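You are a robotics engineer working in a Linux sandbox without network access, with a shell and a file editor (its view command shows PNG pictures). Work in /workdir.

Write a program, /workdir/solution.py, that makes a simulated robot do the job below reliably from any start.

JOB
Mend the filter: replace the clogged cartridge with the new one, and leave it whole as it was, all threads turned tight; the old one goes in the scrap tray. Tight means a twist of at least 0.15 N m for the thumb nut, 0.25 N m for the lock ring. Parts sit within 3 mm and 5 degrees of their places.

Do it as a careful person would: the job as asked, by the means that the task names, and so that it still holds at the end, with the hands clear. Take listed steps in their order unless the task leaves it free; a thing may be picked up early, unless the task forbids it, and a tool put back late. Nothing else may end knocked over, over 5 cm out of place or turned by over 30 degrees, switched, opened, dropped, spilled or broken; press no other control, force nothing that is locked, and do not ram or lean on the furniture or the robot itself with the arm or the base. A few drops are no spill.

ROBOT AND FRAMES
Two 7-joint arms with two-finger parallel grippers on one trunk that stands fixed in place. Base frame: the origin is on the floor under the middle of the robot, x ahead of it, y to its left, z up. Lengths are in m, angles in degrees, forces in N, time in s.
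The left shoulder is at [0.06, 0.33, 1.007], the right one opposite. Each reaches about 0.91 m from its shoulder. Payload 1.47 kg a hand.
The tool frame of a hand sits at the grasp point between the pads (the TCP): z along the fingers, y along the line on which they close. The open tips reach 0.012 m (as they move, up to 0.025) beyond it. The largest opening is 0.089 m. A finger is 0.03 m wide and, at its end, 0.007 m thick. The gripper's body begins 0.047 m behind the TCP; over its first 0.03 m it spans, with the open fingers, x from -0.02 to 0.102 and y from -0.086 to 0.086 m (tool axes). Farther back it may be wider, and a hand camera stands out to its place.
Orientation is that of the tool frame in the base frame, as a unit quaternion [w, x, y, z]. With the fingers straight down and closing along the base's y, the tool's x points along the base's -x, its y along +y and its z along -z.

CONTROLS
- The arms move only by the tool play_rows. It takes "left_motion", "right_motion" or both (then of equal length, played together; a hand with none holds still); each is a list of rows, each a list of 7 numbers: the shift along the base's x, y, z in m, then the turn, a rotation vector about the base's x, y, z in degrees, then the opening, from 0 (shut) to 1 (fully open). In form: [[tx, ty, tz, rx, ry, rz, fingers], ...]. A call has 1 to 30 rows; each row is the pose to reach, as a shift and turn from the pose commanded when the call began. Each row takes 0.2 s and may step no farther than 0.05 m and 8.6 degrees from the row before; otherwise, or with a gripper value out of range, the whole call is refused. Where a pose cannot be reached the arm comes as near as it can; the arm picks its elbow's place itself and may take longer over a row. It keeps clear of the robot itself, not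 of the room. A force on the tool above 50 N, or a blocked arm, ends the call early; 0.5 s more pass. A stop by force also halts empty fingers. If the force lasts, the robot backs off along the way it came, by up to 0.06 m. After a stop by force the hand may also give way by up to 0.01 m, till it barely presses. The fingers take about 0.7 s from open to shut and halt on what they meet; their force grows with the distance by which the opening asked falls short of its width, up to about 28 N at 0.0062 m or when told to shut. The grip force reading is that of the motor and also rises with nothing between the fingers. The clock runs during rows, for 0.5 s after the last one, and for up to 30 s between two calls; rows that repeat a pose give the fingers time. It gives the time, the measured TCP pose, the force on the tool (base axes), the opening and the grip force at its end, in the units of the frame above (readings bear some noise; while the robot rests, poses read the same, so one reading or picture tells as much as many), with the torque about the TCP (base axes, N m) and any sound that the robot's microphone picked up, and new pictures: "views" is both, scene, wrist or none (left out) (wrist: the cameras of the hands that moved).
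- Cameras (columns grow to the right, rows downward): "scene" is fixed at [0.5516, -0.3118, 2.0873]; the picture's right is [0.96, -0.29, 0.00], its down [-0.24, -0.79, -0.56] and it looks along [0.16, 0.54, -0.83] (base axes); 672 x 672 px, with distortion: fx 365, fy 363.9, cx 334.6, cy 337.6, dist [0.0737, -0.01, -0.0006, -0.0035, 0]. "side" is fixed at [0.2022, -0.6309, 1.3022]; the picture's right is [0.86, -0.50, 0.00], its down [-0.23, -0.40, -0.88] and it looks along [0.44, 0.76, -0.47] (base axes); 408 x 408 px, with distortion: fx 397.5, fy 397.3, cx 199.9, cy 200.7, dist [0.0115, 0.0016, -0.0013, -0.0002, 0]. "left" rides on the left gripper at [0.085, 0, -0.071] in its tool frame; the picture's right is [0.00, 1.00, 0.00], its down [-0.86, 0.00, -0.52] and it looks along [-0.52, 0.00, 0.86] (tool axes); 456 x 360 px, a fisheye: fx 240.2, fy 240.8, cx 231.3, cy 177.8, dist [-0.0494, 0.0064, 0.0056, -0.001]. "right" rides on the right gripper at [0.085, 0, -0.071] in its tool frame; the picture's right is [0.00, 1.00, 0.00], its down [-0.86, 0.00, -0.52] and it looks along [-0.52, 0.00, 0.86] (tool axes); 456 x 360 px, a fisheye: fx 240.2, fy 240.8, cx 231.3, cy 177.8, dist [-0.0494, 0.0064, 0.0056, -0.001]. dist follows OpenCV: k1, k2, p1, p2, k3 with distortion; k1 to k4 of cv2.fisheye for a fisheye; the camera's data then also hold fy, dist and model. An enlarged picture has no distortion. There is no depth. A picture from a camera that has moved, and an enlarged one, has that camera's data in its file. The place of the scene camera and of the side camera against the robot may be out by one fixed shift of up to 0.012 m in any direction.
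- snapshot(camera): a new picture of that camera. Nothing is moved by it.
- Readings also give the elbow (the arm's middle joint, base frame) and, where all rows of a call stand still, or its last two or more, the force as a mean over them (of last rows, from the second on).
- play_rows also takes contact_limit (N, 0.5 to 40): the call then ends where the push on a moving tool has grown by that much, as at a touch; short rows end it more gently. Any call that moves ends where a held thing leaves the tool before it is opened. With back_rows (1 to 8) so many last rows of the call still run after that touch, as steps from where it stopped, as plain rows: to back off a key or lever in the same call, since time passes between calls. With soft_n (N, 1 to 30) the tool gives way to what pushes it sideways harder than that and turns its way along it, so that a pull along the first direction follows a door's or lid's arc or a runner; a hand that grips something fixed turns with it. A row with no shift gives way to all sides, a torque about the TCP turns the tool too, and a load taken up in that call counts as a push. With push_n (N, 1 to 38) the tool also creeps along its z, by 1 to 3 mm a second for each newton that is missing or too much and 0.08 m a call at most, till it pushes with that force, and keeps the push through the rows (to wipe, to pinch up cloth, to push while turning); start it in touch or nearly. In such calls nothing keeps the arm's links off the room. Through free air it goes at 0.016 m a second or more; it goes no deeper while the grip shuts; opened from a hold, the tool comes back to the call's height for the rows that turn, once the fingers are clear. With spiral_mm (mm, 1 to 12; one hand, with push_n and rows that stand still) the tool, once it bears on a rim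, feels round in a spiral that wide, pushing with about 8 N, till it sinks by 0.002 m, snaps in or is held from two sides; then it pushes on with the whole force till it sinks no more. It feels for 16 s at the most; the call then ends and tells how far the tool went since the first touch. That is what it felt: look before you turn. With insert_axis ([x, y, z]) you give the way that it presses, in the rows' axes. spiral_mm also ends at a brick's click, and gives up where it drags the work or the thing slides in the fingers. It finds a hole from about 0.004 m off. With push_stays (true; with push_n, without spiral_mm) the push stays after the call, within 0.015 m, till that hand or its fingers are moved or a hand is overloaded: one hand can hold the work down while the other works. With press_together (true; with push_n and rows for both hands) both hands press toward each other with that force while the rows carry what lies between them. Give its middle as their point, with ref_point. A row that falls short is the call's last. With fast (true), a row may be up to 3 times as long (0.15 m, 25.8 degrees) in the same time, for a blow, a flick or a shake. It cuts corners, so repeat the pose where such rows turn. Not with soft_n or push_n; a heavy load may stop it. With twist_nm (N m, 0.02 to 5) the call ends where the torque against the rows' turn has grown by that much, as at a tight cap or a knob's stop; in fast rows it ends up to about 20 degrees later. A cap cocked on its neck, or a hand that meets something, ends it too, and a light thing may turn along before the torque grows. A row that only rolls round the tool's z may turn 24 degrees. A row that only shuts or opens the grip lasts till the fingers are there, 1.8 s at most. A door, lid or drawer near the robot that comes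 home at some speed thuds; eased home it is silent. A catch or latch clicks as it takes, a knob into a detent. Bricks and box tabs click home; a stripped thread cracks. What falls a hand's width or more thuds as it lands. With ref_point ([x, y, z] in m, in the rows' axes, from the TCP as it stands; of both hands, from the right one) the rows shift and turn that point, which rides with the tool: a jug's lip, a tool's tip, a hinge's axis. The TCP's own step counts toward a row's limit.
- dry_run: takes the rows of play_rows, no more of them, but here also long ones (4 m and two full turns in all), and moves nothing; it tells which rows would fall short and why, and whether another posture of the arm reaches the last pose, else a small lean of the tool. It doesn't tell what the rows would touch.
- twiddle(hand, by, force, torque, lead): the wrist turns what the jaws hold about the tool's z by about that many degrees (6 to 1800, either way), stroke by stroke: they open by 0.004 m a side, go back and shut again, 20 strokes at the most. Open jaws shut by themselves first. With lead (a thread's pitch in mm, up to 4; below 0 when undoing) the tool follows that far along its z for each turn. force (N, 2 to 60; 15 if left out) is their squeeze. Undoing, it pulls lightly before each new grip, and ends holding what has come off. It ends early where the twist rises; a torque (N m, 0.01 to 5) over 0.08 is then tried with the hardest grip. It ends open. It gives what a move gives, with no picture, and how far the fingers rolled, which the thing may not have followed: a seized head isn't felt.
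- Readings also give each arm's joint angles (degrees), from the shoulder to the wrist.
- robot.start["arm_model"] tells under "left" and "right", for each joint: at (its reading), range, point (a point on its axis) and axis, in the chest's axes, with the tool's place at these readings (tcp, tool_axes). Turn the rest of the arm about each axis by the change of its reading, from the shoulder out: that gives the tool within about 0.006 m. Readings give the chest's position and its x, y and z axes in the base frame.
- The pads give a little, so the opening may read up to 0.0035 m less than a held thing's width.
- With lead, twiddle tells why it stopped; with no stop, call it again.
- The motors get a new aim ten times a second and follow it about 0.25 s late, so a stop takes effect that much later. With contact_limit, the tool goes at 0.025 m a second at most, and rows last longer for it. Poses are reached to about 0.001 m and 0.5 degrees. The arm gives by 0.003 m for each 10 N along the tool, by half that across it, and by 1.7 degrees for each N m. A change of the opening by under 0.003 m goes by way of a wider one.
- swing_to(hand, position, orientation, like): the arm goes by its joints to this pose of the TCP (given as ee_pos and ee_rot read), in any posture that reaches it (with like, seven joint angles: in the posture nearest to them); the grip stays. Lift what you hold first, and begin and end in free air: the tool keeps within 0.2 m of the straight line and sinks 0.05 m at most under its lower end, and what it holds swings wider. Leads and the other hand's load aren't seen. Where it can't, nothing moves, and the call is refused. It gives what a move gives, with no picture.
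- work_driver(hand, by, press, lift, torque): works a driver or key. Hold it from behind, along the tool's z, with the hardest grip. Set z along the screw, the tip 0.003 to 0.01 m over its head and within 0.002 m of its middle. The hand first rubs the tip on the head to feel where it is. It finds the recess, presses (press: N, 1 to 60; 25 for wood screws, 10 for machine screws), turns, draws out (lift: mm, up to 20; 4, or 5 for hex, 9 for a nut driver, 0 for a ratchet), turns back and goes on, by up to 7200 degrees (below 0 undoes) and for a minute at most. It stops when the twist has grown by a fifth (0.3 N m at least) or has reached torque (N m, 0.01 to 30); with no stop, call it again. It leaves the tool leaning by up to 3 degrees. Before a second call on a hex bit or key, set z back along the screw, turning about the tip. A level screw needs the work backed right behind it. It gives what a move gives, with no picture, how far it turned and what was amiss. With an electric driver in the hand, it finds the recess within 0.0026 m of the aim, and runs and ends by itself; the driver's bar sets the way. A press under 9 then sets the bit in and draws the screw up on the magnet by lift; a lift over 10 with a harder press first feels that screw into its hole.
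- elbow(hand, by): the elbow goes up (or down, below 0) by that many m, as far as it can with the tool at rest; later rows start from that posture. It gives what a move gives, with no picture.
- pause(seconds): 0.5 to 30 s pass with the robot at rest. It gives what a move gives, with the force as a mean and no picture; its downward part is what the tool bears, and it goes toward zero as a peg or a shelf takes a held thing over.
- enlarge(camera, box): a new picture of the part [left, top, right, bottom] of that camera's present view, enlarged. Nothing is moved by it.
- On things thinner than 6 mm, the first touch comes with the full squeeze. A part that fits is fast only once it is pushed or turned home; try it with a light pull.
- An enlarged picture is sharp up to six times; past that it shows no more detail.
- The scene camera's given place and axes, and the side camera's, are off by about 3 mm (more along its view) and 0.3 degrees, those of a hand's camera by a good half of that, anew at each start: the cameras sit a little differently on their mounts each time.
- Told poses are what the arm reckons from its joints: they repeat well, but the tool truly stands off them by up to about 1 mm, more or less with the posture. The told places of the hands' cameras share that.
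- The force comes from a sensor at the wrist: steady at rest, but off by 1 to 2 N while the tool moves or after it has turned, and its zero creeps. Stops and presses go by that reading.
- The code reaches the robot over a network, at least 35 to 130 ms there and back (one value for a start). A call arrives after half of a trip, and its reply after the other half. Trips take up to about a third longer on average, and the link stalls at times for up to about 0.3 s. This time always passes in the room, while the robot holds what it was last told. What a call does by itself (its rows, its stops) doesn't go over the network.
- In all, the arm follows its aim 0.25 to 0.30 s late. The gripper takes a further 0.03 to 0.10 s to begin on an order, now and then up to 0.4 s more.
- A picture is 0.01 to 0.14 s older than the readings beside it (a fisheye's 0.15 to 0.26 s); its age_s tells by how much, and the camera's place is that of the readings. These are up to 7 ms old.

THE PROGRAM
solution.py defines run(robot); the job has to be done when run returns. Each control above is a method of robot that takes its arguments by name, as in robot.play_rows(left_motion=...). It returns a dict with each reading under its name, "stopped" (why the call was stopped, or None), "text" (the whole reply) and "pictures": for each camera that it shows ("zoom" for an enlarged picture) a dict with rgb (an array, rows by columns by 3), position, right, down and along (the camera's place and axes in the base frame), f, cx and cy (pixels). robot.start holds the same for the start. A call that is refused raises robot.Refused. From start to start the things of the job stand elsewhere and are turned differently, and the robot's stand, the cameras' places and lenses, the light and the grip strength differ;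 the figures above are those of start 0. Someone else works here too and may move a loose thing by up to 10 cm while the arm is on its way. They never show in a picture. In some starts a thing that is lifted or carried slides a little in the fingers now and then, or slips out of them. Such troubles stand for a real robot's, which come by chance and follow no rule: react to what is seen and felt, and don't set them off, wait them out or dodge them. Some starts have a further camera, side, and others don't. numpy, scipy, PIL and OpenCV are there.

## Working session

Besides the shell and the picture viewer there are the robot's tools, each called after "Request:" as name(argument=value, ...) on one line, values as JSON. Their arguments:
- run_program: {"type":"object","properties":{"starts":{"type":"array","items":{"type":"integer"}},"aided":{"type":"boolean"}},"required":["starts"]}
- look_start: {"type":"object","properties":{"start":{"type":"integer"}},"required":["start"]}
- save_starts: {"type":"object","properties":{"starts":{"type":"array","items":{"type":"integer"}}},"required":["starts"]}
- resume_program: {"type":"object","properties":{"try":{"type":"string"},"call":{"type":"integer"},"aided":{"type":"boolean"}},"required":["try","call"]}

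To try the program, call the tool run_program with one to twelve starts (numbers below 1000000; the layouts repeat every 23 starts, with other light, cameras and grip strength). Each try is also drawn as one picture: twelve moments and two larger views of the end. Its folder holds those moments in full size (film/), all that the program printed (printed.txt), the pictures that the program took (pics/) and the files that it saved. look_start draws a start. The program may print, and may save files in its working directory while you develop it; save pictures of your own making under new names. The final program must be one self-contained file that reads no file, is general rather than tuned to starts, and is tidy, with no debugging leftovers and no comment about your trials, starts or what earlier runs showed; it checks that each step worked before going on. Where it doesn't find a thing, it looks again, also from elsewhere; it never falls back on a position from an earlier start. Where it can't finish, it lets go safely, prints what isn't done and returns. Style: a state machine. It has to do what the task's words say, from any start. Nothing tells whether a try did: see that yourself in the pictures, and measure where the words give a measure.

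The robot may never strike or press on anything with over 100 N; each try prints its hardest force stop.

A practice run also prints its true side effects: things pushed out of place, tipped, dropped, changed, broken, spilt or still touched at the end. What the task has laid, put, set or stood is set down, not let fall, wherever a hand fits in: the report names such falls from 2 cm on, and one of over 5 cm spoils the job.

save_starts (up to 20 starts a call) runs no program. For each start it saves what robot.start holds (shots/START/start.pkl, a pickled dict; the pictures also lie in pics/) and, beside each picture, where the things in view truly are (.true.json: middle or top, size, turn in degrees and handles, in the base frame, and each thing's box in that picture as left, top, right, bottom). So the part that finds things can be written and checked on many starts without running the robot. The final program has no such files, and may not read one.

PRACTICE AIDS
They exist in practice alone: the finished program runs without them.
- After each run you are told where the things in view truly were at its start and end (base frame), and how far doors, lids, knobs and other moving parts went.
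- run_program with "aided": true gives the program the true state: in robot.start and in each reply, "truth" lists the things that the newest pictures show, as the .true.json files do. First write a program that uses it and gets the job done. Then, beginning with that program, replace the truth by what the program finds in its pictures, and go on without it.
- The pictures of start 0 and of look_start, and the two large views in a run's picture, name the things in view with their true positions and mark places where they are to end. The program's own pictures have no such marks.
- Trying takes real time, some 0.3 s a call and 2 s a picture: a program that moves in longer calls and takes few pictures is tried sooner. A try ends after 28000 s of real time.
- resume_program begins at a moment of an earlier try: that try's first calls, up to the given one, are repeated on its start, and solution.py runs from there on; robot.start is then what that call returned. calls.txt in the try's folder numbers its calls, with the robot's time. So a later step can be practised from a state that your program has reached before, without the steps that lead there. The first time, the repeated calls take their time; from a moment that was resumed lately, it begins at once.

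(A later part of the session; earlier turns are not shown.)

```bash
cd /workdir; cat dev/p1_base.py dev/p2_vision.py
```

```text
"""Replace the cartridge of the washer inlet filter.

The lock ring is undone with a grip from the side; dome and ring, thumb nut and end disc are
parked on the mat; the clogged cartridge goes to the scrap tray; then the filter is built up
again round the new cartridge and both threads are tightened by the wrist's torque reading.
Everything is found with the hand cameras. Lengths are in metres and angles in degrees.
"""
from collections import Counter
from contextlib import contextmanager
from dataclasses import dataclass, replace
from enum import Enum, auto
from functools import cached_property, lru_cache
from heapq import heapify, heappop, heappush
from itertools import groupby, islice, product

import cv2
import numpy as np
from scipy.optimize import least_squares
from scipy.spatial import cKDTree
from scipy.spatial.transform import Rotation

AHEAD, LEFT, UP = np.eye(3)
MAT_TOP = 0.749
MAT_THICKNESS = 0.009


class Setback(Exception):
    """A step did not work; it is tried again after the hand has been cleared."""


class Stuck(Setback):
    """A part that was to be lifted is still held."""


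@dataclass(frozen=True)
class Kind:
    """A round part.

    seat is its middle's height over the mat when it is fitted, and travel how far its thread takes it
    down to there. hold is the grip's height over its middle, and pitch the hand's slope in that grip.
    """
    name: str
    radius: float
    length: float
    bore: float
    colour: str
    seat: float
    hold: float = 0.0
    pitch: float = 90.0
    travel: float = 0.0

    @property
    def flat(self):
        return self.length < self.radius


RING = Kind("lock ring", 0.0290, 0.019, 0.0235, "blue", seat=0.0615, hold=0.0065, pitch=10.0, travel=0.005)
DOME = Kind("dome", 0.0225, 0.111, 0.0, "blue", seat=0.1175, hold=0.0215, pitch=70.0)
NUT = Kind("thumb nut", 0.0122, 0.012, 0.0042, "brass", seat=0.155, hold=0.0045, travel=0.0075)
DISC = Kind("end disc", 0.0168, 0.010, 0.0050, "black", seat=0.144, hold=0.0045)
OLD = Kind("clogged cartridge", 0.0172, 0.072, 0.0088, "brown", seat=0.103, hold=0.008, pitch=50.0)
NEW = replace(OLD, name="new cartridge", colour="white", pitch=70.0)
TIP = Kind("rod's tip", 0.0029, 0.0, 0.0, "steel", seat=0.161)


def unit(vector):
    return vector / np.linalg.norm(vector)


def direction(heading):
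    return np.array([np.cos(np.radians(heading)), np.sin(np.radians(heading)), 0.0])


def heading_of(vector):
    return np.degrees(np.arctan2(vector[1], vector[0]))


def wrap(angle):
    return (angle + 180) % 360 - 180


def at_height(point, z):
    return np.array([point[0], point[1], z])


def gap(a, b):
    """The distance of two points as seen from above."""
    return np.hypot(a[0] - b[0], a[1] - b[1])


def across(axis):
    """Two unit vectors at right angles to the axis and to each other."""
    first = unit(np.cross(axis, AHEAD if abs(axis[2]) > 0.7 else UP))
    return first, np.cross(axis, first)


def signed_distance(excess):
    """The distance from a solid, given by how much a point exceeds each of its half sizes."""
    return np.linalg.norm(np.maximum(excess, 0), axis=-1) + np.minimum(excess.max(axis=-1), 0)


@dataclass
class Part:
    """Where a round part is: its middle and the direction of its upper end."""
    kind: Kind
    centre: np.ndarray
    axis: np.ndarray
    score: float = 0.0

    @property
    def upright(self):
        return self.axis[2] > 0.7

    @property
    def lying(self):
        return abs(self.axis[2]) <= 0.7

    @property
    def depth(self):
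        """How far it reaches below its middle."""
        return abs(self.axis[2]) * self.kind.length / 2 + np.hypot(*self.axis[:2]) * self.kind.radius

    @property
    def top(self):
        return self.centre[2] + self.depth

    def point(self, along):
        """The point of the axis between the lower (-1) and the upper (+1) end."""
        return self.centre + self.axis * along * self.kind.length / 2

    @property
    def spine(self):
        """Points all along its axis."""
        return self.point(np.linspace(-1, 1, 25)[:, None])

    def flipped(self):
        return replace(self, axis=-self.axis)

    @property
    def ways(self):
        """The part, and the same end for end if its ends are alike."""
        return [self] if self.kind in (NUT, DOME) else [self, self.flipped()]

    def distance(self, points):
        along = (points - self.centre) @ self.axis
        radial = np.linalg.norm(points - self.centre - along[..., None] * self.axis, axis=-1)
        return signed_distance(np.stack([radial - self.kind.radius, abs(along) - self.kind.length / 2], axis=-1))


def ring_of(dome, hang=0.0):
    """The lock ring round the dome's mouth, or that much below."""
    return Part(RING, dome.point(-1) + (RING.length / 2 - hang) * dome.axis, dome.axis)


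@dataclass
class Block:
    """A level box; its first half size runs along the heading."""
    centre: np.ndarray
    half: np.ndarray
    heading: float

    @property
    def axes(self):
        return np.column_stack([direction(self.heading), direction(self.heading + 90), UP])

    @property
    def top(self):
        return self.centre[2] + self.half[2]

    def excess(self, points):
        return abs((points - self.centre) @ self.axes) - self.half

    def distance(self, points):
        return signed_distance(self.excess(points))

    def beside(self, points):
        """The distance as seen from above; below 0 inside."""
        return signed_distance(self.excess(points)[..., :2])


# ---------------------------------------------------------------------------------------------
# Pictures and the fitting of round parts to their edges
# ---------------------------------------------------------------------------------------------

class Picture:
    """A hand camera's picture. mount is the camera's shift and turn from its told place, in tool axes."""

    def __init__(self, data, tool_axes, mount):
        self.data, self.tool_axes = data, tool_axes
        self.remount(mount)

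    def remount(self, mount):
        shift, turn = mount.reshape(2, 3) @ self.tool_axes.T
        self.origin = self.data["position"] + shift
        self.axes = Rotation.from_rotvec(turn).apply([self.data[key] for key in ("right", "down", "along")])

    @cached_property
    def rgb(self):
        return np.asarray(self.data["rgb"], np.float32)

    def project(self, points):
        local = (np.asarray(points) - self.origin) @ self.axes.T
        flat = local[..., :2] / np.maximum(local[..., 2:], 1e-3)
        if self.data.get("model") == "fisheye":
            radius = np.linalg.norm(flat, axis=-1, keepdims=True) + 1e-12
            angle = np.arctan(radius)
            flat = flat / radius * angle * np.polyval([*self.data["dist"][::-1], 1], angle ** 2)
        return flat * [self.data["f"], self.data.get("fy", self.data["f"])] + [self.data["cx"], self.data["cy"]]

    def scale(self, point):
        """Pixels for a millimetre at that point."""
        side = across(unit(point - self.origin))
        return np.mean([np.linalg.norm(self.project(point + 0.001 * s) - self.project(point)) for s in side])

    def behind(self, point, z):
        """The point at height z that lies on the same line of sight."""
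        return self.origin + (point - self.origin) * (z - self.origin[2]) / (point[2] - self.origin[2])

    def inside(self, pixels):
        height, width = self.rgb.shape[:2]
        return ((pixels > 2) & (pixels < [width - 3, height - 3])).all(axis=-1)

    def shows(self, points):
        """Whether the points are in the picture, and not behind the open fingers or at the fisheye's rim."""
        right, down, along = np.moveaxis((points - self.origin) @ self.axes.T, -1, 0)
        return (down < 0.14 * along) & (np.hypot(right, down) < 1.35 * along) & self.inside(self.project(points))

    def sample(self, image, points):
        """The values of an image of this picture's size at a 2-D array of points in the room."""
        return cv2.remap(image, self.project(points).astype(np.float32), None, cv2.INTER_LINEAR)

    @cached_property
    def tones(self):
        """Warmth, greenness and brightness, on log scales, so that light shifts them evenly."""
        red, green, blue = np.log(cv2.GaussianBlur(self.rgb, (0, 0), 1.0) + 4).transpose(2, 0, 1)
        return np.dstack([red - blue, green - (red + blue) / 2, (red + green + blue) / 3])

    @cached_property
    def edges(self):
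        """Edge points finer than a pixel, the angles of their normals and their strengths (0 to 1)."""
        red, green, blue = cv2.GaussianBlur(self.rgb, (0, 0), 1.2).transpose(2, 0, 1)
        light = (red + green + blue) / 3
        layers = np.dstack([light, 0.8 * (red - blue), 0.8 * (green - (red + blue) / 2)])
        gx, gy = (cv2.Sobel(layers, cv2.CV_32F, *order) / 8 for order in ((1, 0), (0, 1)))
        xx, xy, yy = (gx * gx).sum(2), (gx * gy).sum(2), (gy * gy).sum(2)
        angle = np.arctan2(2 * xy, xx - yy) / 2
        size = np.sqrt((xx + yy + np.hypot(xx - yy, 2 * xy)) / 2)
        normal = np.dstack([np.cos(angle), np.sin(angle)])
        grid = np.dstack(np.indices(size.shape)[::-1]).astype(np.float32)
        ahead, behind = (cv2.remap(size, grid + s * normal, None, cv2.INTER_LINEAR) for s in (1, -1))
        noise = np.percentile(size, 30)
        keep = (size >= ahead) & (size > behind) & (size > 2.5 * noise)
        shift = (behind - ahead)[keep] / (2 * (ahead + behind - 2 * size)[keep])
        strength = size[keep] / (size[keep] + 2 * noise + 0.008 * light[keep])
        return grid[keep] + shift[:, None] * normal[keep], angle[keep], strength


class EdgeMatcher:
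    """Finds the nearest edge of like direction in one picture; distances are in mm at the part."""

    def __init__(self, picture, near):
        self.picture = picture
        self.scale = picture.scale(near)
        self.pixels, angles, strengths = picture.edges
        self.tree = cKDTree(self.keys(self.pixels, angles, 1 - strengths))

    def keys(self, pixels, angles, weakness):
        columns = np.broadcast_arrays(pixels[..., 0] / self.scale, pixels[..., 1] / self.scale,
                                      np.cos(2 * angles), np.sin(2 * angles), 1.2 * weakness)
        return np.stack(columns, axis=-1)

    def normals(self, points, tangents):
        along = self.picture.project(points + 1e-4 * tangents) - self.picture.project(points)
        return np.arctan2(along[:, 0], -along[:, 1])

    def agreement(self, points, angles, spread):
        """How well outline points (any array of them) lie on edges, each from 0 to 1."""
        distance, _ = self.tree.query(self.keys(self.picture.project(points), angles, 0.0),
                                      distance_upper_bound=3 * spread)
        return np.exp(-0.5 * (distance / spread) ** 2)

    def pairs(self, points, tangents, spread):
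        """For each outline point: the edge point, the outline's normal and the pair's weight."""
        pixels, angles = self.picture.project(points), self.normals(points, tangents)
        distance, index = self.tree.query(self.keys(pixels, angles, 0.0))
        normal = np.stack([np.cos(angles), np.sin(angles)], axis=1)
        miss = ((self.pixels[index] - pixels) * normal).sum(1) / self.scale
        weight = np.exp(-0.5 * (miss / spread) ** 2 - 0.5 * (distance / (spread + 0.6)) ** 2)
        return self.pixels[index], normal, weight * self.picture.inside(pixels)


def outline(part, eye):
    """Points and tangents of the rims and flanks of a part that are seen from the eye."""
    kind, (first, second) = part.kind, across(part.axis)
    turns = np.linspace(0, 2 * np.pi, 48, endpoint=False)[:, None]
    outward = np.cos(turns) * first + np.sin(turns) * second
    round_about = np.cross(part.axis, outward)
    sight = eye - part.centre
    points, tangents = [], []
    for end in (1, -1):
        facing = end * sight @ part.axis > kind.length / 2 + 0.15 * np.linalg.norm(sight)
        seen = np.ones(len(turns), bool) if facing else outward @ sight > kind.radius
        points.append(part.point(end) + kind.radius * outward[seen])
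        tangents.append(round_about[seen])
        if facing and kind.bore:
            points.append(part.point(end) + kind.bore * outward)
            tangents.append(round_about)
    sideways = sight - (sight @ part.axis) * part.axis
    cosine = kind.radius / np.linalg.norm(sideways)
    if cosine < 0.8 and kind.length:
        steps = np.linspace(-0.9, 0.9, int(kind.length / 0.003))[:, None]
        for side in (1, -1):
            flank = cosine * unit(sideways) + side * np.sqrt(1 - cosine ** 2) * np.cross(part.axis, unit(sideways))
            points.append(part.point(steps) + kind.radius * flank)
            tangents.append(np.tile(part.axis, (len(steps), 1)))
    return np.vstack(points), np.vstack(tangents)


def polish(part, matchers, shifts, turns=()):
    """Pull a part's outline onto the edges.

    Each of shifts (m) and turns (rotation vectors, degrees) is a way in which the part may differ
    from the given pose, with the length of that difference which would be no surprise.
    """
    ways = np.array([[*s, 0, 0, 0] for s in shifts] + [[0, 0, 0, *np.radians(t)] for t in turns], float)

    def moved(amounts):
        change = amounts @ ways
        return Part(part.kind, part.centre + change[:3], Rotation.from_rotvec(change[3:]).apply(part.axis))

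    amounts = np.zeros(len(ways))
    for spread in (1.5, 1.2, 1.0, 0.8, 0.6, 0.5, 0.4, 0.35, 0.35, 0.35):
        now = moved(amounts)
        lhs, rhs = np.eye(len(ways)), -amounts
        for matcher in matchers:
            points, tangents = outline(now, matcher.picture.origin)
            targets, normals, weights = matcher.pairs(points, tangents, spread)
            pixels = matcher.picture.project(points)
            nudged = points + 0.01 * (ways[:, None, :3] + np.cross(ways[:, None, 3:], points - now.centre))
            slopes = ((matcher.picture.project(nudged) - pixels) * normals).sum(2) / (0.01 * matcher.scale)
            misses = ((targets - pixels) * normals).sum(1) / matcher.scale
            lhs = lhs + 2 * (slopes * weights) @ slopes.T
            rhs = rhs + 2 * (slopes * weights) @ misses
        amounts = amounts + np.linalg.solve(lhs, rhs)
    result = moved(amounts)
    result.score = np.mean([m.pairs(*outline(result, m.picture.origin), 0.4)[2].mean() for m in matchers])
    return result


def scan(guesses, matcher, offsets, keep=4):
    """The best few of the guessed poses, each tried at all the offsets."""
    ranked = []
    for guess in guesses:
        points, tangents = (a[::2] for a in outline(guess, matcher.picture.origin))
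        scores = matcher.agreement(points + offsets[:, None], matcher.normals(points, tangents), 1.2).mean(1)
        for _ in range(keep):
            best = np.argmax(scores)
            ranked.append(Part(guess.kind, guess.centre + offsets[best], guess.axis, scores[best]))
            scores[np.linalg.norm(offsets - offsets[best], axis=1) < 0.003] = 0
    return sorted(ranked, key=lambda part: -part.score)[:keep]


def lattice(first, second, reach, step=0.0015):
    """Offsets in the plane of two unit vectors, out to the reach."""
    marks = np.arange(-int(reach / step), int(reach / step) + 1) * step
    return np.array([a * first + b * second for a, b in product(marks, marks) if np.hypot(a, b) <= reach])


def locate(guesses, picture, reach):
    """The part that suits the picture best, within a level reach of one of the guessed poses."""
    matcher = EdgeMatcher(picture, guesses[0].centre)
    found = []
    for part in scan(guesses, matcher, lattice(AHEAD, LEFT, reach)):
        shifts, turns = [0.003 * AHEAD, 0.003 * LEFT], []
        if abs(part.axis[2]) < 0.9998:
            shifts, turns = [*shifts, 0.002 * UP], [8 * UP, 4 * across(part.axis)[0]]
        found.append(polish(part, [matcher], shifts, turns))
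    return max(found, key=lambda part: part.score)


def coloured(colour, tones):
    """Where tones, taken against the mat's, are of that colour."""
    warm, green, light = np.moveaxis(tones, -1, 0)
    return {"blue": (warm < -0.4) & (light > -1.8),
            "brass": (warm > 0.6) & (green > 0.11),
            "black": (light < -0.8) & (abs(warm) < 0.4),
            "brown": (warm > 0.4) & (abs(green) < 0.25) & (light < -0.3),
            "white": (abs(warm) < 0.3) & (abs(green) < 0.15) & (light > -0.8),
            "red": (warm > 0.7) & (green < -0.25)}[colour]


def skin(part, eye):
    """Points spread over the side of a part, and over the end of a flat one, where these face the eye."""
    kind, (first, second) = part.kind, across(part.axis)
    turns = np.linspace(0, 2 * np.pi, 24, endpoint=False)[:, None]
    outward = np.cos(turns) * first + np.sin(turns) * second
    end = np.sign((eye - part.centre) @ part.axis)
    patches = [(part.point(along) + kind.radius * outward, outward) for along in (-0.7, -0.25, 0.25, 0.7)]
    if kind.flat:
        patches.append((part.point(end) + (0.6 * kind.radius + 0.4 * kind.bore) * outward, end * part.axis))
    return np.vstack([points[(unit(eye - part.centre) * normals).sum(-1) * np.ones(len(points)) > 0.2]
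                      for points, normals in patches])
```

```bash
cd /workdir; cat dev/p3_bench.py dev/p4_hand.py
```

```text
# ---------------------------------------------------------------------------------------------
# The bench and what stands on it
# ---------------------------------------------------------------------------------------------

CELL = 0.0025
CORNER = np.array([0.30, -0.60])


def plan_points(z):
    """A level grid over the bench."""
    cells = np.dstack(np.indices((340, 600))) * CELL + CORNER
    return np.dstack([cells, np.full(cells.shape[:2], z)])


def plan_view(picture, z):
    """The tones of a wide picture on the grid, and where it shows them clear of the fingers."""
    points = plan_points(z)
    return picture.sample(picture.tones, points), picture.shows(points)


def patches(mask, depth, width):
    """The connected patches of a mask that are at least that deep and wide, the largest first."""
    kernel = np.ones((int(depth / CELL) | 1, int(width / CELL) | 1), np.uint8)
    opened = cv2.morphologyEx(mask.astype(np.uint8), cv2.MORPH_OPEN, kernel)
    count, labels = cv2.connectedComponents(opened)
    return sorted((labels == label for label in range(1, count)), key=np.sum, reverse=True)


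def block_round(patch, bottom, top):
    """The smallest block that covers a patch of the grid."""
    centre, size, heading = cv2.minAreaRect(np.argwhere(patch).astype(np.float32))
    return Block(at_height(CORNER + CELL * np.array(centre), (bottom + top) / 2),
                 np.array([*(CELL * np.array(size)), top - bottom]) / 2, heading)


class Bench:
    """The table, the mat, the instruction card, the tray, the filter's head and the loose parts."""

    def __init__(self, picture):
        self.level = MAT_TOP
        tones, seen = plan_view(picture, self.level)
        warmth = (np.clip(tones[..., 0] + 0.5, 0, 1.4) * 180).astype(np.uint8)
        threshold, _ = cv2.threshold(warmth[seen], 0, 1, cv2.THRESH_OTSU)
        wood = seen & (warmth > threshold)
        solid_wood = np.any(patches(wood, 0.01, 0.04), axis=0)
        self.table = cv2.fillConvexPoly(np.zeros(seen.shape, np.uint8), cv2.convexHull(
            np.argwhere(solid_wood)[:, ::-1].astype(np.int32)), 1).astype(bool)
        things = patches(self.table & seen & ~solid_wood, 0.07, 0.07)
        if not things:
            raise Setback("the mat is not in view")
        self.mat = block_round(things[0], self.level - MAT_THICKNESS, self.level)
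        self.tone = np.median(tones[things[0]], axis=0)
        behind = (self.mat.beside(plan_points(self.level)) > 0.02) & (plan_points(0)[..., 0] > self.mat.centre[0])
        self.card = [step for patch in patches(self.table & seen & behind & ~solid_wood, 0.015, 0.09)[:1]
                     for step in self.ramp(patch)]
        self.tray = self.find_tray(picture)
        self.axis = self.find_filter(picture)
        self.heading = 0.0
        self.parts = {}

    def ramp(self, patch):
        """Steps that enclose a card which leans back from the near edge of a patch."""
        points = plan_points(self.level)[patch]
        back = min((block_round(patch, 0, 0).heading + 90 * quarter for quarter in range(4)),
                   key=lambda heading: abs(wrap(heading)))
        depth, side = points @ direction(back), points @ direction(back + 90)
        foot = depth.min() * direction(back) + (side.min() + side.max()) / 2 * direction(back + 90)
        return [Block(at_height(foot + (0.2 + 0.03 * step) * direction(back), self.level),
                      np.array([0.2, np.ptp(side) / 2, 0.065 * (step + 1)]), back) for step in range(4)]

    def find_tray(self, picture):
        """The red tray, or None if it is not wholly in view."""
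        tones, seen = plan_view(picture, self.level + 0.025)
        for patch in patches(seen & coloured("red", tones - self.tone), 0.005, 0.005)[:1]:
            tray = block_round(patch, self.level, self.level + 0.03)
            if 0.048 < min(tray.half[:2]) and 0.058 < max(tray.half[:2]) < 0.085:
                return tray
        return None

    def find_filter(self, picture):
        """Roughly where the filter stands, from the blue of its ring and head."""
        points = plan_points(self.level + RING.seat)
        tones, seen = plan_view(picture, points[0, 0, 2])
        blue = seen & coloured("blue", tones - self.tone) & (self.mat.beside(points) < 0)
        blur = cv2.GaussianBlur(blue.astype(np.float32), (0, 0), 0.02 / CELL)
        if blur.max() < 0.1:
            raise Setback("the filter is not in view")
        return at_height(points.reshape(-1, 3)[blur.argmax()], 0.0)

    def find_plate(self, picture):
        """Set the heading of the filter's plate, along which its fittings lie, from the plate's edges."""
        matcher = EdgeMatcher(picture, self.plate.centre)
        marks = np.linspace(-1, 1, 25)
        rim = np.array([(m, s, 1) for s in (-1, 1) for m in marks] + [(s, m, 1) for s in (-1, 1) for m in marks])

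        def agreement(heading):
            plate = replace(self.plate, heading=heading)
            points = plate.centre + (rim * plate.half) @ plate.axes.T
            tangents = np.repeat(plate.axes.T[:2], len(rim) // 2, axis=0)
            return matcher.agreement(points, matcher.normals(points, tangents), 3.0).mean()

        self.heading = max(range(0, 180, 2), key=agreement)

    def seated(self, kind, rise=0.0):
        """The part where it belongs on the filter, or that much higher."""
        return Part(kind, at_height(self.axis, self.level + kind.seat + rise), UP)

    @property
    def plate(self):
        return Block(at_height(self.axis, self.level + 0.006), np.array([0.08, 0.055, 0.006]), self.heading)

    @property
    def head(self):
        """Solids that enclose the filter's fittings, its head and all that is built up on it."""
        return [Block(at_height(self.axis, self.level + 0.022), np.array([0.055, 0.013, 0.022]), self.heading),
                Part(replace(RING, length=0.076), at_height(self.axis, self.level + 0.038), UP),
                self.seated(DOME)]

    @property
    def tray_walls(self):
        tray = self.tray
        return [Block(tray.centre + sign * (tray.half[i] - 0.003) * tray.axes[:, i],
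                      np.where(np.arange(3) == i, 0.003, tray.half), tray.heading)
                for i, sign in product((0, 1), (-1, 1))]

    def on_filter(self, part):
        return gap(part.centre, self.axis) < 0.015

    def obstacles(self, without=None):
        """All that stands up from the bench, but for one part."""
        loose = [part for kind, part in self.parts.items() if kind is not without and not self.on_filter(part)]
        return [*self.head, *self.tray_walls, *self.card, *loose]

    def clearance(self, part):
        """How far a loose part is from all else; well below 0 it cannot be there."""
        return min(solid.distance(part.spine).min() for solid in self.obstacles(part.kind)) - part.kind.radius

    def support(self, points, margin=0.0):
        """The height of what lies under the points, its edges widened by the margin."""
        height = np.full(np.shape(points)[:-1], self.level - MAT_THICKNESS)
        for block, top in ((self.mat, self.level), (self.tray, self.level + 0.004), (self.plate, self.plate.top)):
            height = np.where(block.beside(points) < margin, top, height)
        return height

    def resting(self, kind, point, axis):
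        """The part as it would rest at that place."""
        part = Part(kind, point, axis)
        return replace(part, centre=at_height(point, self.support(point) + part.depth))

    def restings(self, part, picture):
        """The part, and the same on each other surface nearby, as far as a picture cannot tell them apart."""
        floors = np.unique(self.support(part.centre + lattice(AHEAD, LEFT, 0.02, 0.01)))
        return [replace(part, centre=picture.behind(part.centre, floor + part.depth)) for floor in floors]

    def colour_share(self, part, picture):
        """How much of a part shows its colour. The clear dome is told by the ring, which may have slid up it."""
        if part.kind is DOME:
            return max(self.colour_share(ring_of(part, -slide), picture) for slide in (0.0, 0.015, 0.03))
        points = skin(part, picture.origin)
        if not len(points):
            return 0.0
        return coloured(part.kind.colour, picture.sample(picture.tones, points[None]) - self.tone).mean()

    def hints(self, picture, kind, count=6):
        """Places in a wide picture with that part's colour and with edges that run in all directions."""
        points = plan_points(self.level)
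        tones, seen = plan_view(picture, self.level)
        weight = np.where(self.plate.beside(points) < 0.015, 0.4, 1.0) * (seen & self.table)
        weight[abs(self.mat.beside(points)) < 0.008] *= 0.3
        for step in self.card[:1]:
            weight[step.beside(points) < 0.01] = 0
        sight = (picture.origin - points) / (picture.origin[2] - self.level)
        for solid, rise in [*product(self.head, np.arange(0, 0.17, 0.02)), *product(self.tray_walls, (0, 0.015, 0.03))]:
            near = np.linalg.norm(points + rise * sight - solid.centre, axis=2) < 0.09
            weight[near] *= solid.distance((points + rise * sight)[near]) > 0.006
        gx, gy = (cv2.Sobel(tones, cv2.CV_32F, *order) / 8 for order in ((1, 0), (0, 1)))
        weight = weight / ((gx * gx + gy * gy).sum(2) + 0.05 ** 2)
        blur = 0.9 * kind.radius / CELL
        xx, xy, yy = (cv2.GaussianBlur(weight * term.sum(2), (0, 0), blur) for term in (gx * gx, gx * gy, gy * gy))
        colour = cv2.GaussianBlur(coloured(kind.colour, tones - self.tone).astype(float), (0, 0), blur)
        evidence = (xx + yy - np.hypot(xx - yy, 2 * xy)) * np.minimum(colour, 0.25) * 4
        for _ in range(count):
            if evidence.max() < 0.015:
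                return
            place = points.reshape(-1, 3)[evidence.argmax()]
            evidence[np.linalg.norm(points - place, axis=2) < 0.05] = 0
            yield place


# ---------------------------------------------------------------------------------------------
# The hand
# ---------------------------------------------------------------------------------------------

FULLY_OPEN = 0.089
FINGERTIP = 0.025
PAD = 0.017
CARRYING_STRIDE = 0.016


@dataclass(frozen=True)
class Pose:
    """A tool pose with a level closing line.

    At pitch 0 the fingers point level along the heading, with the camera on top. At pitch 90 they
    point down, with the camera on the heading's side.
    """
    position: np.ndarray
    heading: float
    pitch: float

    @cached_property
    def axes(self):
        level, sine, cosine = direction(self.heading), np.sin(np.radians(self.pitch)), np.cos(np.radians(self.pitch))
        x, z = sine * level + cosine * UP, cosine * level - sine * UP
        return np.column_stack([x, np.cross(z, x), z])

    def shifted(self, shift):
        return replace(self, position=self.position + shift)

    def at(self, z):
        return replace(self, position=at_height(self.position, z))

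    def is_near(self, other, distance, angle):
        return (np.linalg.norm(self.position - other.position) < distance
                and np.hypot(self.heading - other.heading, self.pitch - other.pitch) < angle)

    def place(self, points):
        """Points given in tool axes, in the room."""
        return self.position + points @ self.axes.T

    def to_room(self, part):
        return replace(part, centre=self.place(part.centre), axis=self.axes @ part.axis)

    def to_tool(self, part):
        return replace(part, centre=(part.centre - self.position) @ self.axes, axis=part.axis @ self.axes)


def pose_with(tool_point, point, heading, pitch):
    """The pose that brings a point given in tool axes to a point in the room."""
    pose = Pose(point, heading, pitch)
    return pose.shifted(-pose.axes @ tool_point)


@lru_cache
def hand_shape(least=0.0, most=0.0):
    """Points on the fingers as they go between two openings, on the gripper's body, the camera and the wrist."""
    inner, outer = least / 2, most / 2
    boxes = [((-0.015, 0.015), (inner, outer + 0.007), (0.004, FINGERTIP)),
             ((-0.015, 0.015), (inner, outer + 0.013), (-0.018, 0.004)),
             ((-0.015, 0.015), (inner, outer + 0.032), (-0.045, -0.018)),
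             ((-0.020, 0.020), (0.0, max(0.052, outer + 0.042)), (-0.090, -0.045)),
             ((-0.038, 0.038), (0.0, 0.052), (-0.170, -0.080)),
             ((-0.060, -0.030), (0.0, 0.025), (-0.120, -0.075)),
             ((0.020, 0.080), (0.0, 0.015), (-0.130, -0.085)),
             ((0.068, 0.103), (0.0, 0.018), (-0.100, -0.058)),
             ((-0.055, 0.055), (0.0, 0.060), (-0.300, -0.170))]
    points = []
    for box in boxes:
        marks = [np.linspace(low, high, min(7, 2 + int((high - low) / 0.007))) for low, high in box]
        points += [p for p in product(*marks) if any(value in ends for value, ends in zip(p, box))]
    return np.vstack([points, np.multiply(points, [1, -1, 1])])


class Hand:
    """One arm. It keeps track of the commanded pose, of which the rows are offsets, and of its load."""

    def __init__(self, robot, side):
        self.robot, self.side, self.reply = robot, side, robot.start
        self.shoulder = np.add(robot.start["chest position"], robot.start["arm_model"][side]["point"][0])
        self.mirror = np.array([1, np.sign(self.shoulder[1]), 1])
        self.opening = FULLY_OPEN
        self.mount = np.zeros(6)
        self.load = None
        self.take_measured_pose(0.0)
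        self.lens = robot.start["pictures"][side]
        self.lens_place = (self.lens["position"] - self.aim) @ self.aim_axes
        self.lens_axes = {key: self.lens[key] @ self.aim_axes for key in ("right", "down", "along")}

    def read(self, name):
        return np.array(self.reply[f"{self.side}_{name}"], float)

    @property
    def position(self):
        return self.read("ee_pos")

    @property
    def axes(self):
        return Rotation.from_quat(np.roll(self.read("ee_rot"), -1)).as_matrix()

    @property
    def width(self):
        return float(self.read("gripper_width"))

    @property
    def has_lost_load(self):
        return self.load is not None and self.width < self.load.kind.radius

    def outward(self, point):
        return heading_of(point - self.shoulder)

    def spare_reach(self, pose):
        """How much the arm has to spare; its wrist is behind the TCP and off the tool's axis."""
        x, y, z = (pose.place(-0.247 * UP) - self.shoulder) @ pose.axes
        return 0.649 - np.hypot(np.hypot(x, y) - 0.076, z)

    def note_command(self, pose):
        self.pose, self.aim, self.aim_axes = pose, pose.position, pose.axes

    def take_measured_pose(self, heading):
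        """Go on from where the hand is. Its heading is counted to within half a turn of the given one."""
        self.aim, self.aim_axes = self.position, self.axes
        x, y, z = self.aim_axes.T
        self.pose = Pose(self.aim, heading + wrap(heading_of(y) + 90 - heading), np.degrees(np.arctan2(-z[2], x[2])))

    def rows(self, poses, opening):
        rows, last = [], np.zeros(3)
        for pose in poses:
            turn = Rotation.from_matrix(pose.axes @ self.aim_axes.T).as_rotvec(degrees=True)
            if np.linalg.norm(turn - last) > 180:
                turn = turn - 360 * unit(turn)
            last = turn
            rows.append([*map(float, pose.position - self.aim), *map(float, turn), min(1.0, opening / FULLY_OPEN)])
        return {f"{self.side}_motion": rows}

    def steps(self, waypoints, stride, turn):
        """Poses from the present one through the waypoints, with a short rest at each."""
        poses, start = [], self.pose
        for goal in waypoints:
            shift = goal.position - start.position
            swivel, tilt = goal.heading - start.heading, goal.pitch - start.pitch
            count = int(max(np.linalg.norm(shift) / stride, np.hypot(swivel, tilt) / turn)) + 1
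            poses += [Pose(start.position + share * shift, start.heading + share * swivel, start.pitch + share * tilt)
                      for share in np.arange(1, count + 1) / count] + [goal]
            start = goal
        return poses

    def reaches(self, waypoints):
        """Whether the arm, from its present posture, can follow these waypoints."""
        return "fall short" not in self.robot.dry_run(**self.rows(self.steps(waypoints, 0.4, 45), self.opening))["text"]

    def play(self, poses, **limits):
        """Play poses as rows. Tells whether one of the limits (of force or twist) ended the motion."""
        for first in range(0, len(poses), 30):
            batch = poses[first:first + 30]
            self.reply = self.robot.play_rows(**self.rows(batch, self.opening), **limits)
            stopped = self.reply["stopped"]
            if stopped or "out of reach" in self.reply["text"]:
                self.take_measured_pose((self.pose.heading + batch[-1].heading) / 2)
            else:
                self.note_command(batch[-1])
            if self.load and "left the tool" in (stopped or ""):
                self.reply = self.robot.pause(seconds=1.0)
            if self.has_lost_load:
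                raise Setback(f"the {self.load.kind.name} slipped out")
            if stopped and limits:
                return True
            if stopped or not self.pose.is_near(batch[-1], 0.004, 5):
                raise Setback(f"the {self.side} arm did not get there")
        return False

    def correct_drift(self):
        """Each landing is a little off, so the aim takes only a share of what is measured in free air."""
        if np.linalg.norm(self.read("contact_force")) < 2.5:
            self.aim = self.aim + 0.3 * (self.position - self.aim)
            error = Rotation.from_matrix(self.axes @ self.aim_axes.T).as_rotvec()
            self.aim_axes = Rotation.from_rotvec(0.3 * error).as_matrix() @ self.aim_axes

    def move(self, *waypoints, stride=0.035, turn=8.0):
        start = self.pose.position
        self.play(self.steps(waypoints, min(stride, CARRYING_STRIDE) if self.load else stride, turn))
        if np.linalg.norm(self.pose.position - start) > 0.01:
            self.correct_drift()

    def feel(self, goal, force=4.0, stride=0.005):
        """Move gently; tells whether a touch came first. The command then stays on the line of the motion."""
        line = unit(goal.position - self.pose.position)
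        touched = self.play(self.steps([goal], stride, 8.0), contact_limit=force)
        if touched:
            self.note_command(goal.shifted(line * ((self.position - goal.position) @ line)))
        return touched

    def wiggle(self):
        """Push down lightly, feeling round in a spiral, till the load sinks no more."""
        self.note_command(self.pose)
        self.play([self.pose] * 2, push_n=4.0, spiral_mm=3.0, insert_axis=[0.0, 0.0, -1.0])
        self.take_measured_pose(self.pose.heading)

    def set_opening(self, opening):
        if opening != self.opening:
            self.opening = opening
            self.play([self.pose])

    def shut_on(self, kind):
        """Shut the fingers. Tells whether they hold something as wide as that part."""
        self.set_opening(0.0)
        return abs(self.width - 2 * kind.radius + 0.001) < 0.004

    def release(self):
        self.load = None
        if self.opening == 0:
            self.set_opening(min(FULLY_OPEN, self.width + 0.018))

    def swing(self, pose, posture):
        """Go by the joints, to take up the posture nearest to the given joint angles."""
        quaternion = np.roll(Rotation.from_matrix(pose.axes).as_quat(), 1)
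        self.reply = self.robot.swing_to(hand=self.side, position=pose.position.tolist(),
                                         orientation=quaternion.tolist(), like=list(posture))
        self.note_command(pose)
        if self.reply["stopped"] or np.linalg.norm(self.position - pose.position) > 0.004:
            self.take_measured_pose(pose.heading)
            raise Setback(f"the {self.side} arm did not get there")

    def snapshot(self):
        return Picture(self.robot.snapshot(camera=self.side)["pictures"][self.side], self.axes, self.mount)

    def look(self, point, radius):
        """An enlarged picture of all that is within the radius of a point."""
        told = {key: self.axes @ axis for key, axis in self.lens_axes.items()}
        wide = Picture({**self.lens, **told, "position": self.position + self.axes @ self.lens_place},
                       self.axes, self.mount)
        half = int(np.clip(1000 * radius * wide.scale(point), 30, 150))
        middle = np.clip(wide.project(point), half, np.array(wide.rgb.shape[1::-1]) - half).astype(int)
        reply = self.robot.enlarge(camera=self.side, box=[*(middle - half).tolist(), *(middle + half).tolist()])
        return Picture(reply["pictures"]["zoom"], self.axes, self.mount)

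    def calibrate(self, pictures, tips):
        """Find how the camera sits, from sightings of one point at a known height. Gives that point."""
        pixels = [picture.project(tip) for picture, tip in zip(pictures, tips)]

        def misfit(values):
            misses = [values[2:5] / 0.002, values[5:] / np.radians(0.2)]
            for picture, pixel, tip in zip(pictures, pixels, tips):
                picture.remount(values[2:])
                misses.append((picture.project(at_height(values, tip[2])) - pixel) / picture.scale(tip) / 0.15)
            return np.concatenate(misses)

        fit = least_squares(misfit, np.r_[np.mean(tips, axis=0)[:2], self.mount], x_scale=0.001)
        if fit.cost > 60:
            raise Setback("the views of the rod do not agree")
        self.mount = fit.x[2:]
        return at_height(fit.x, 0.0)
```

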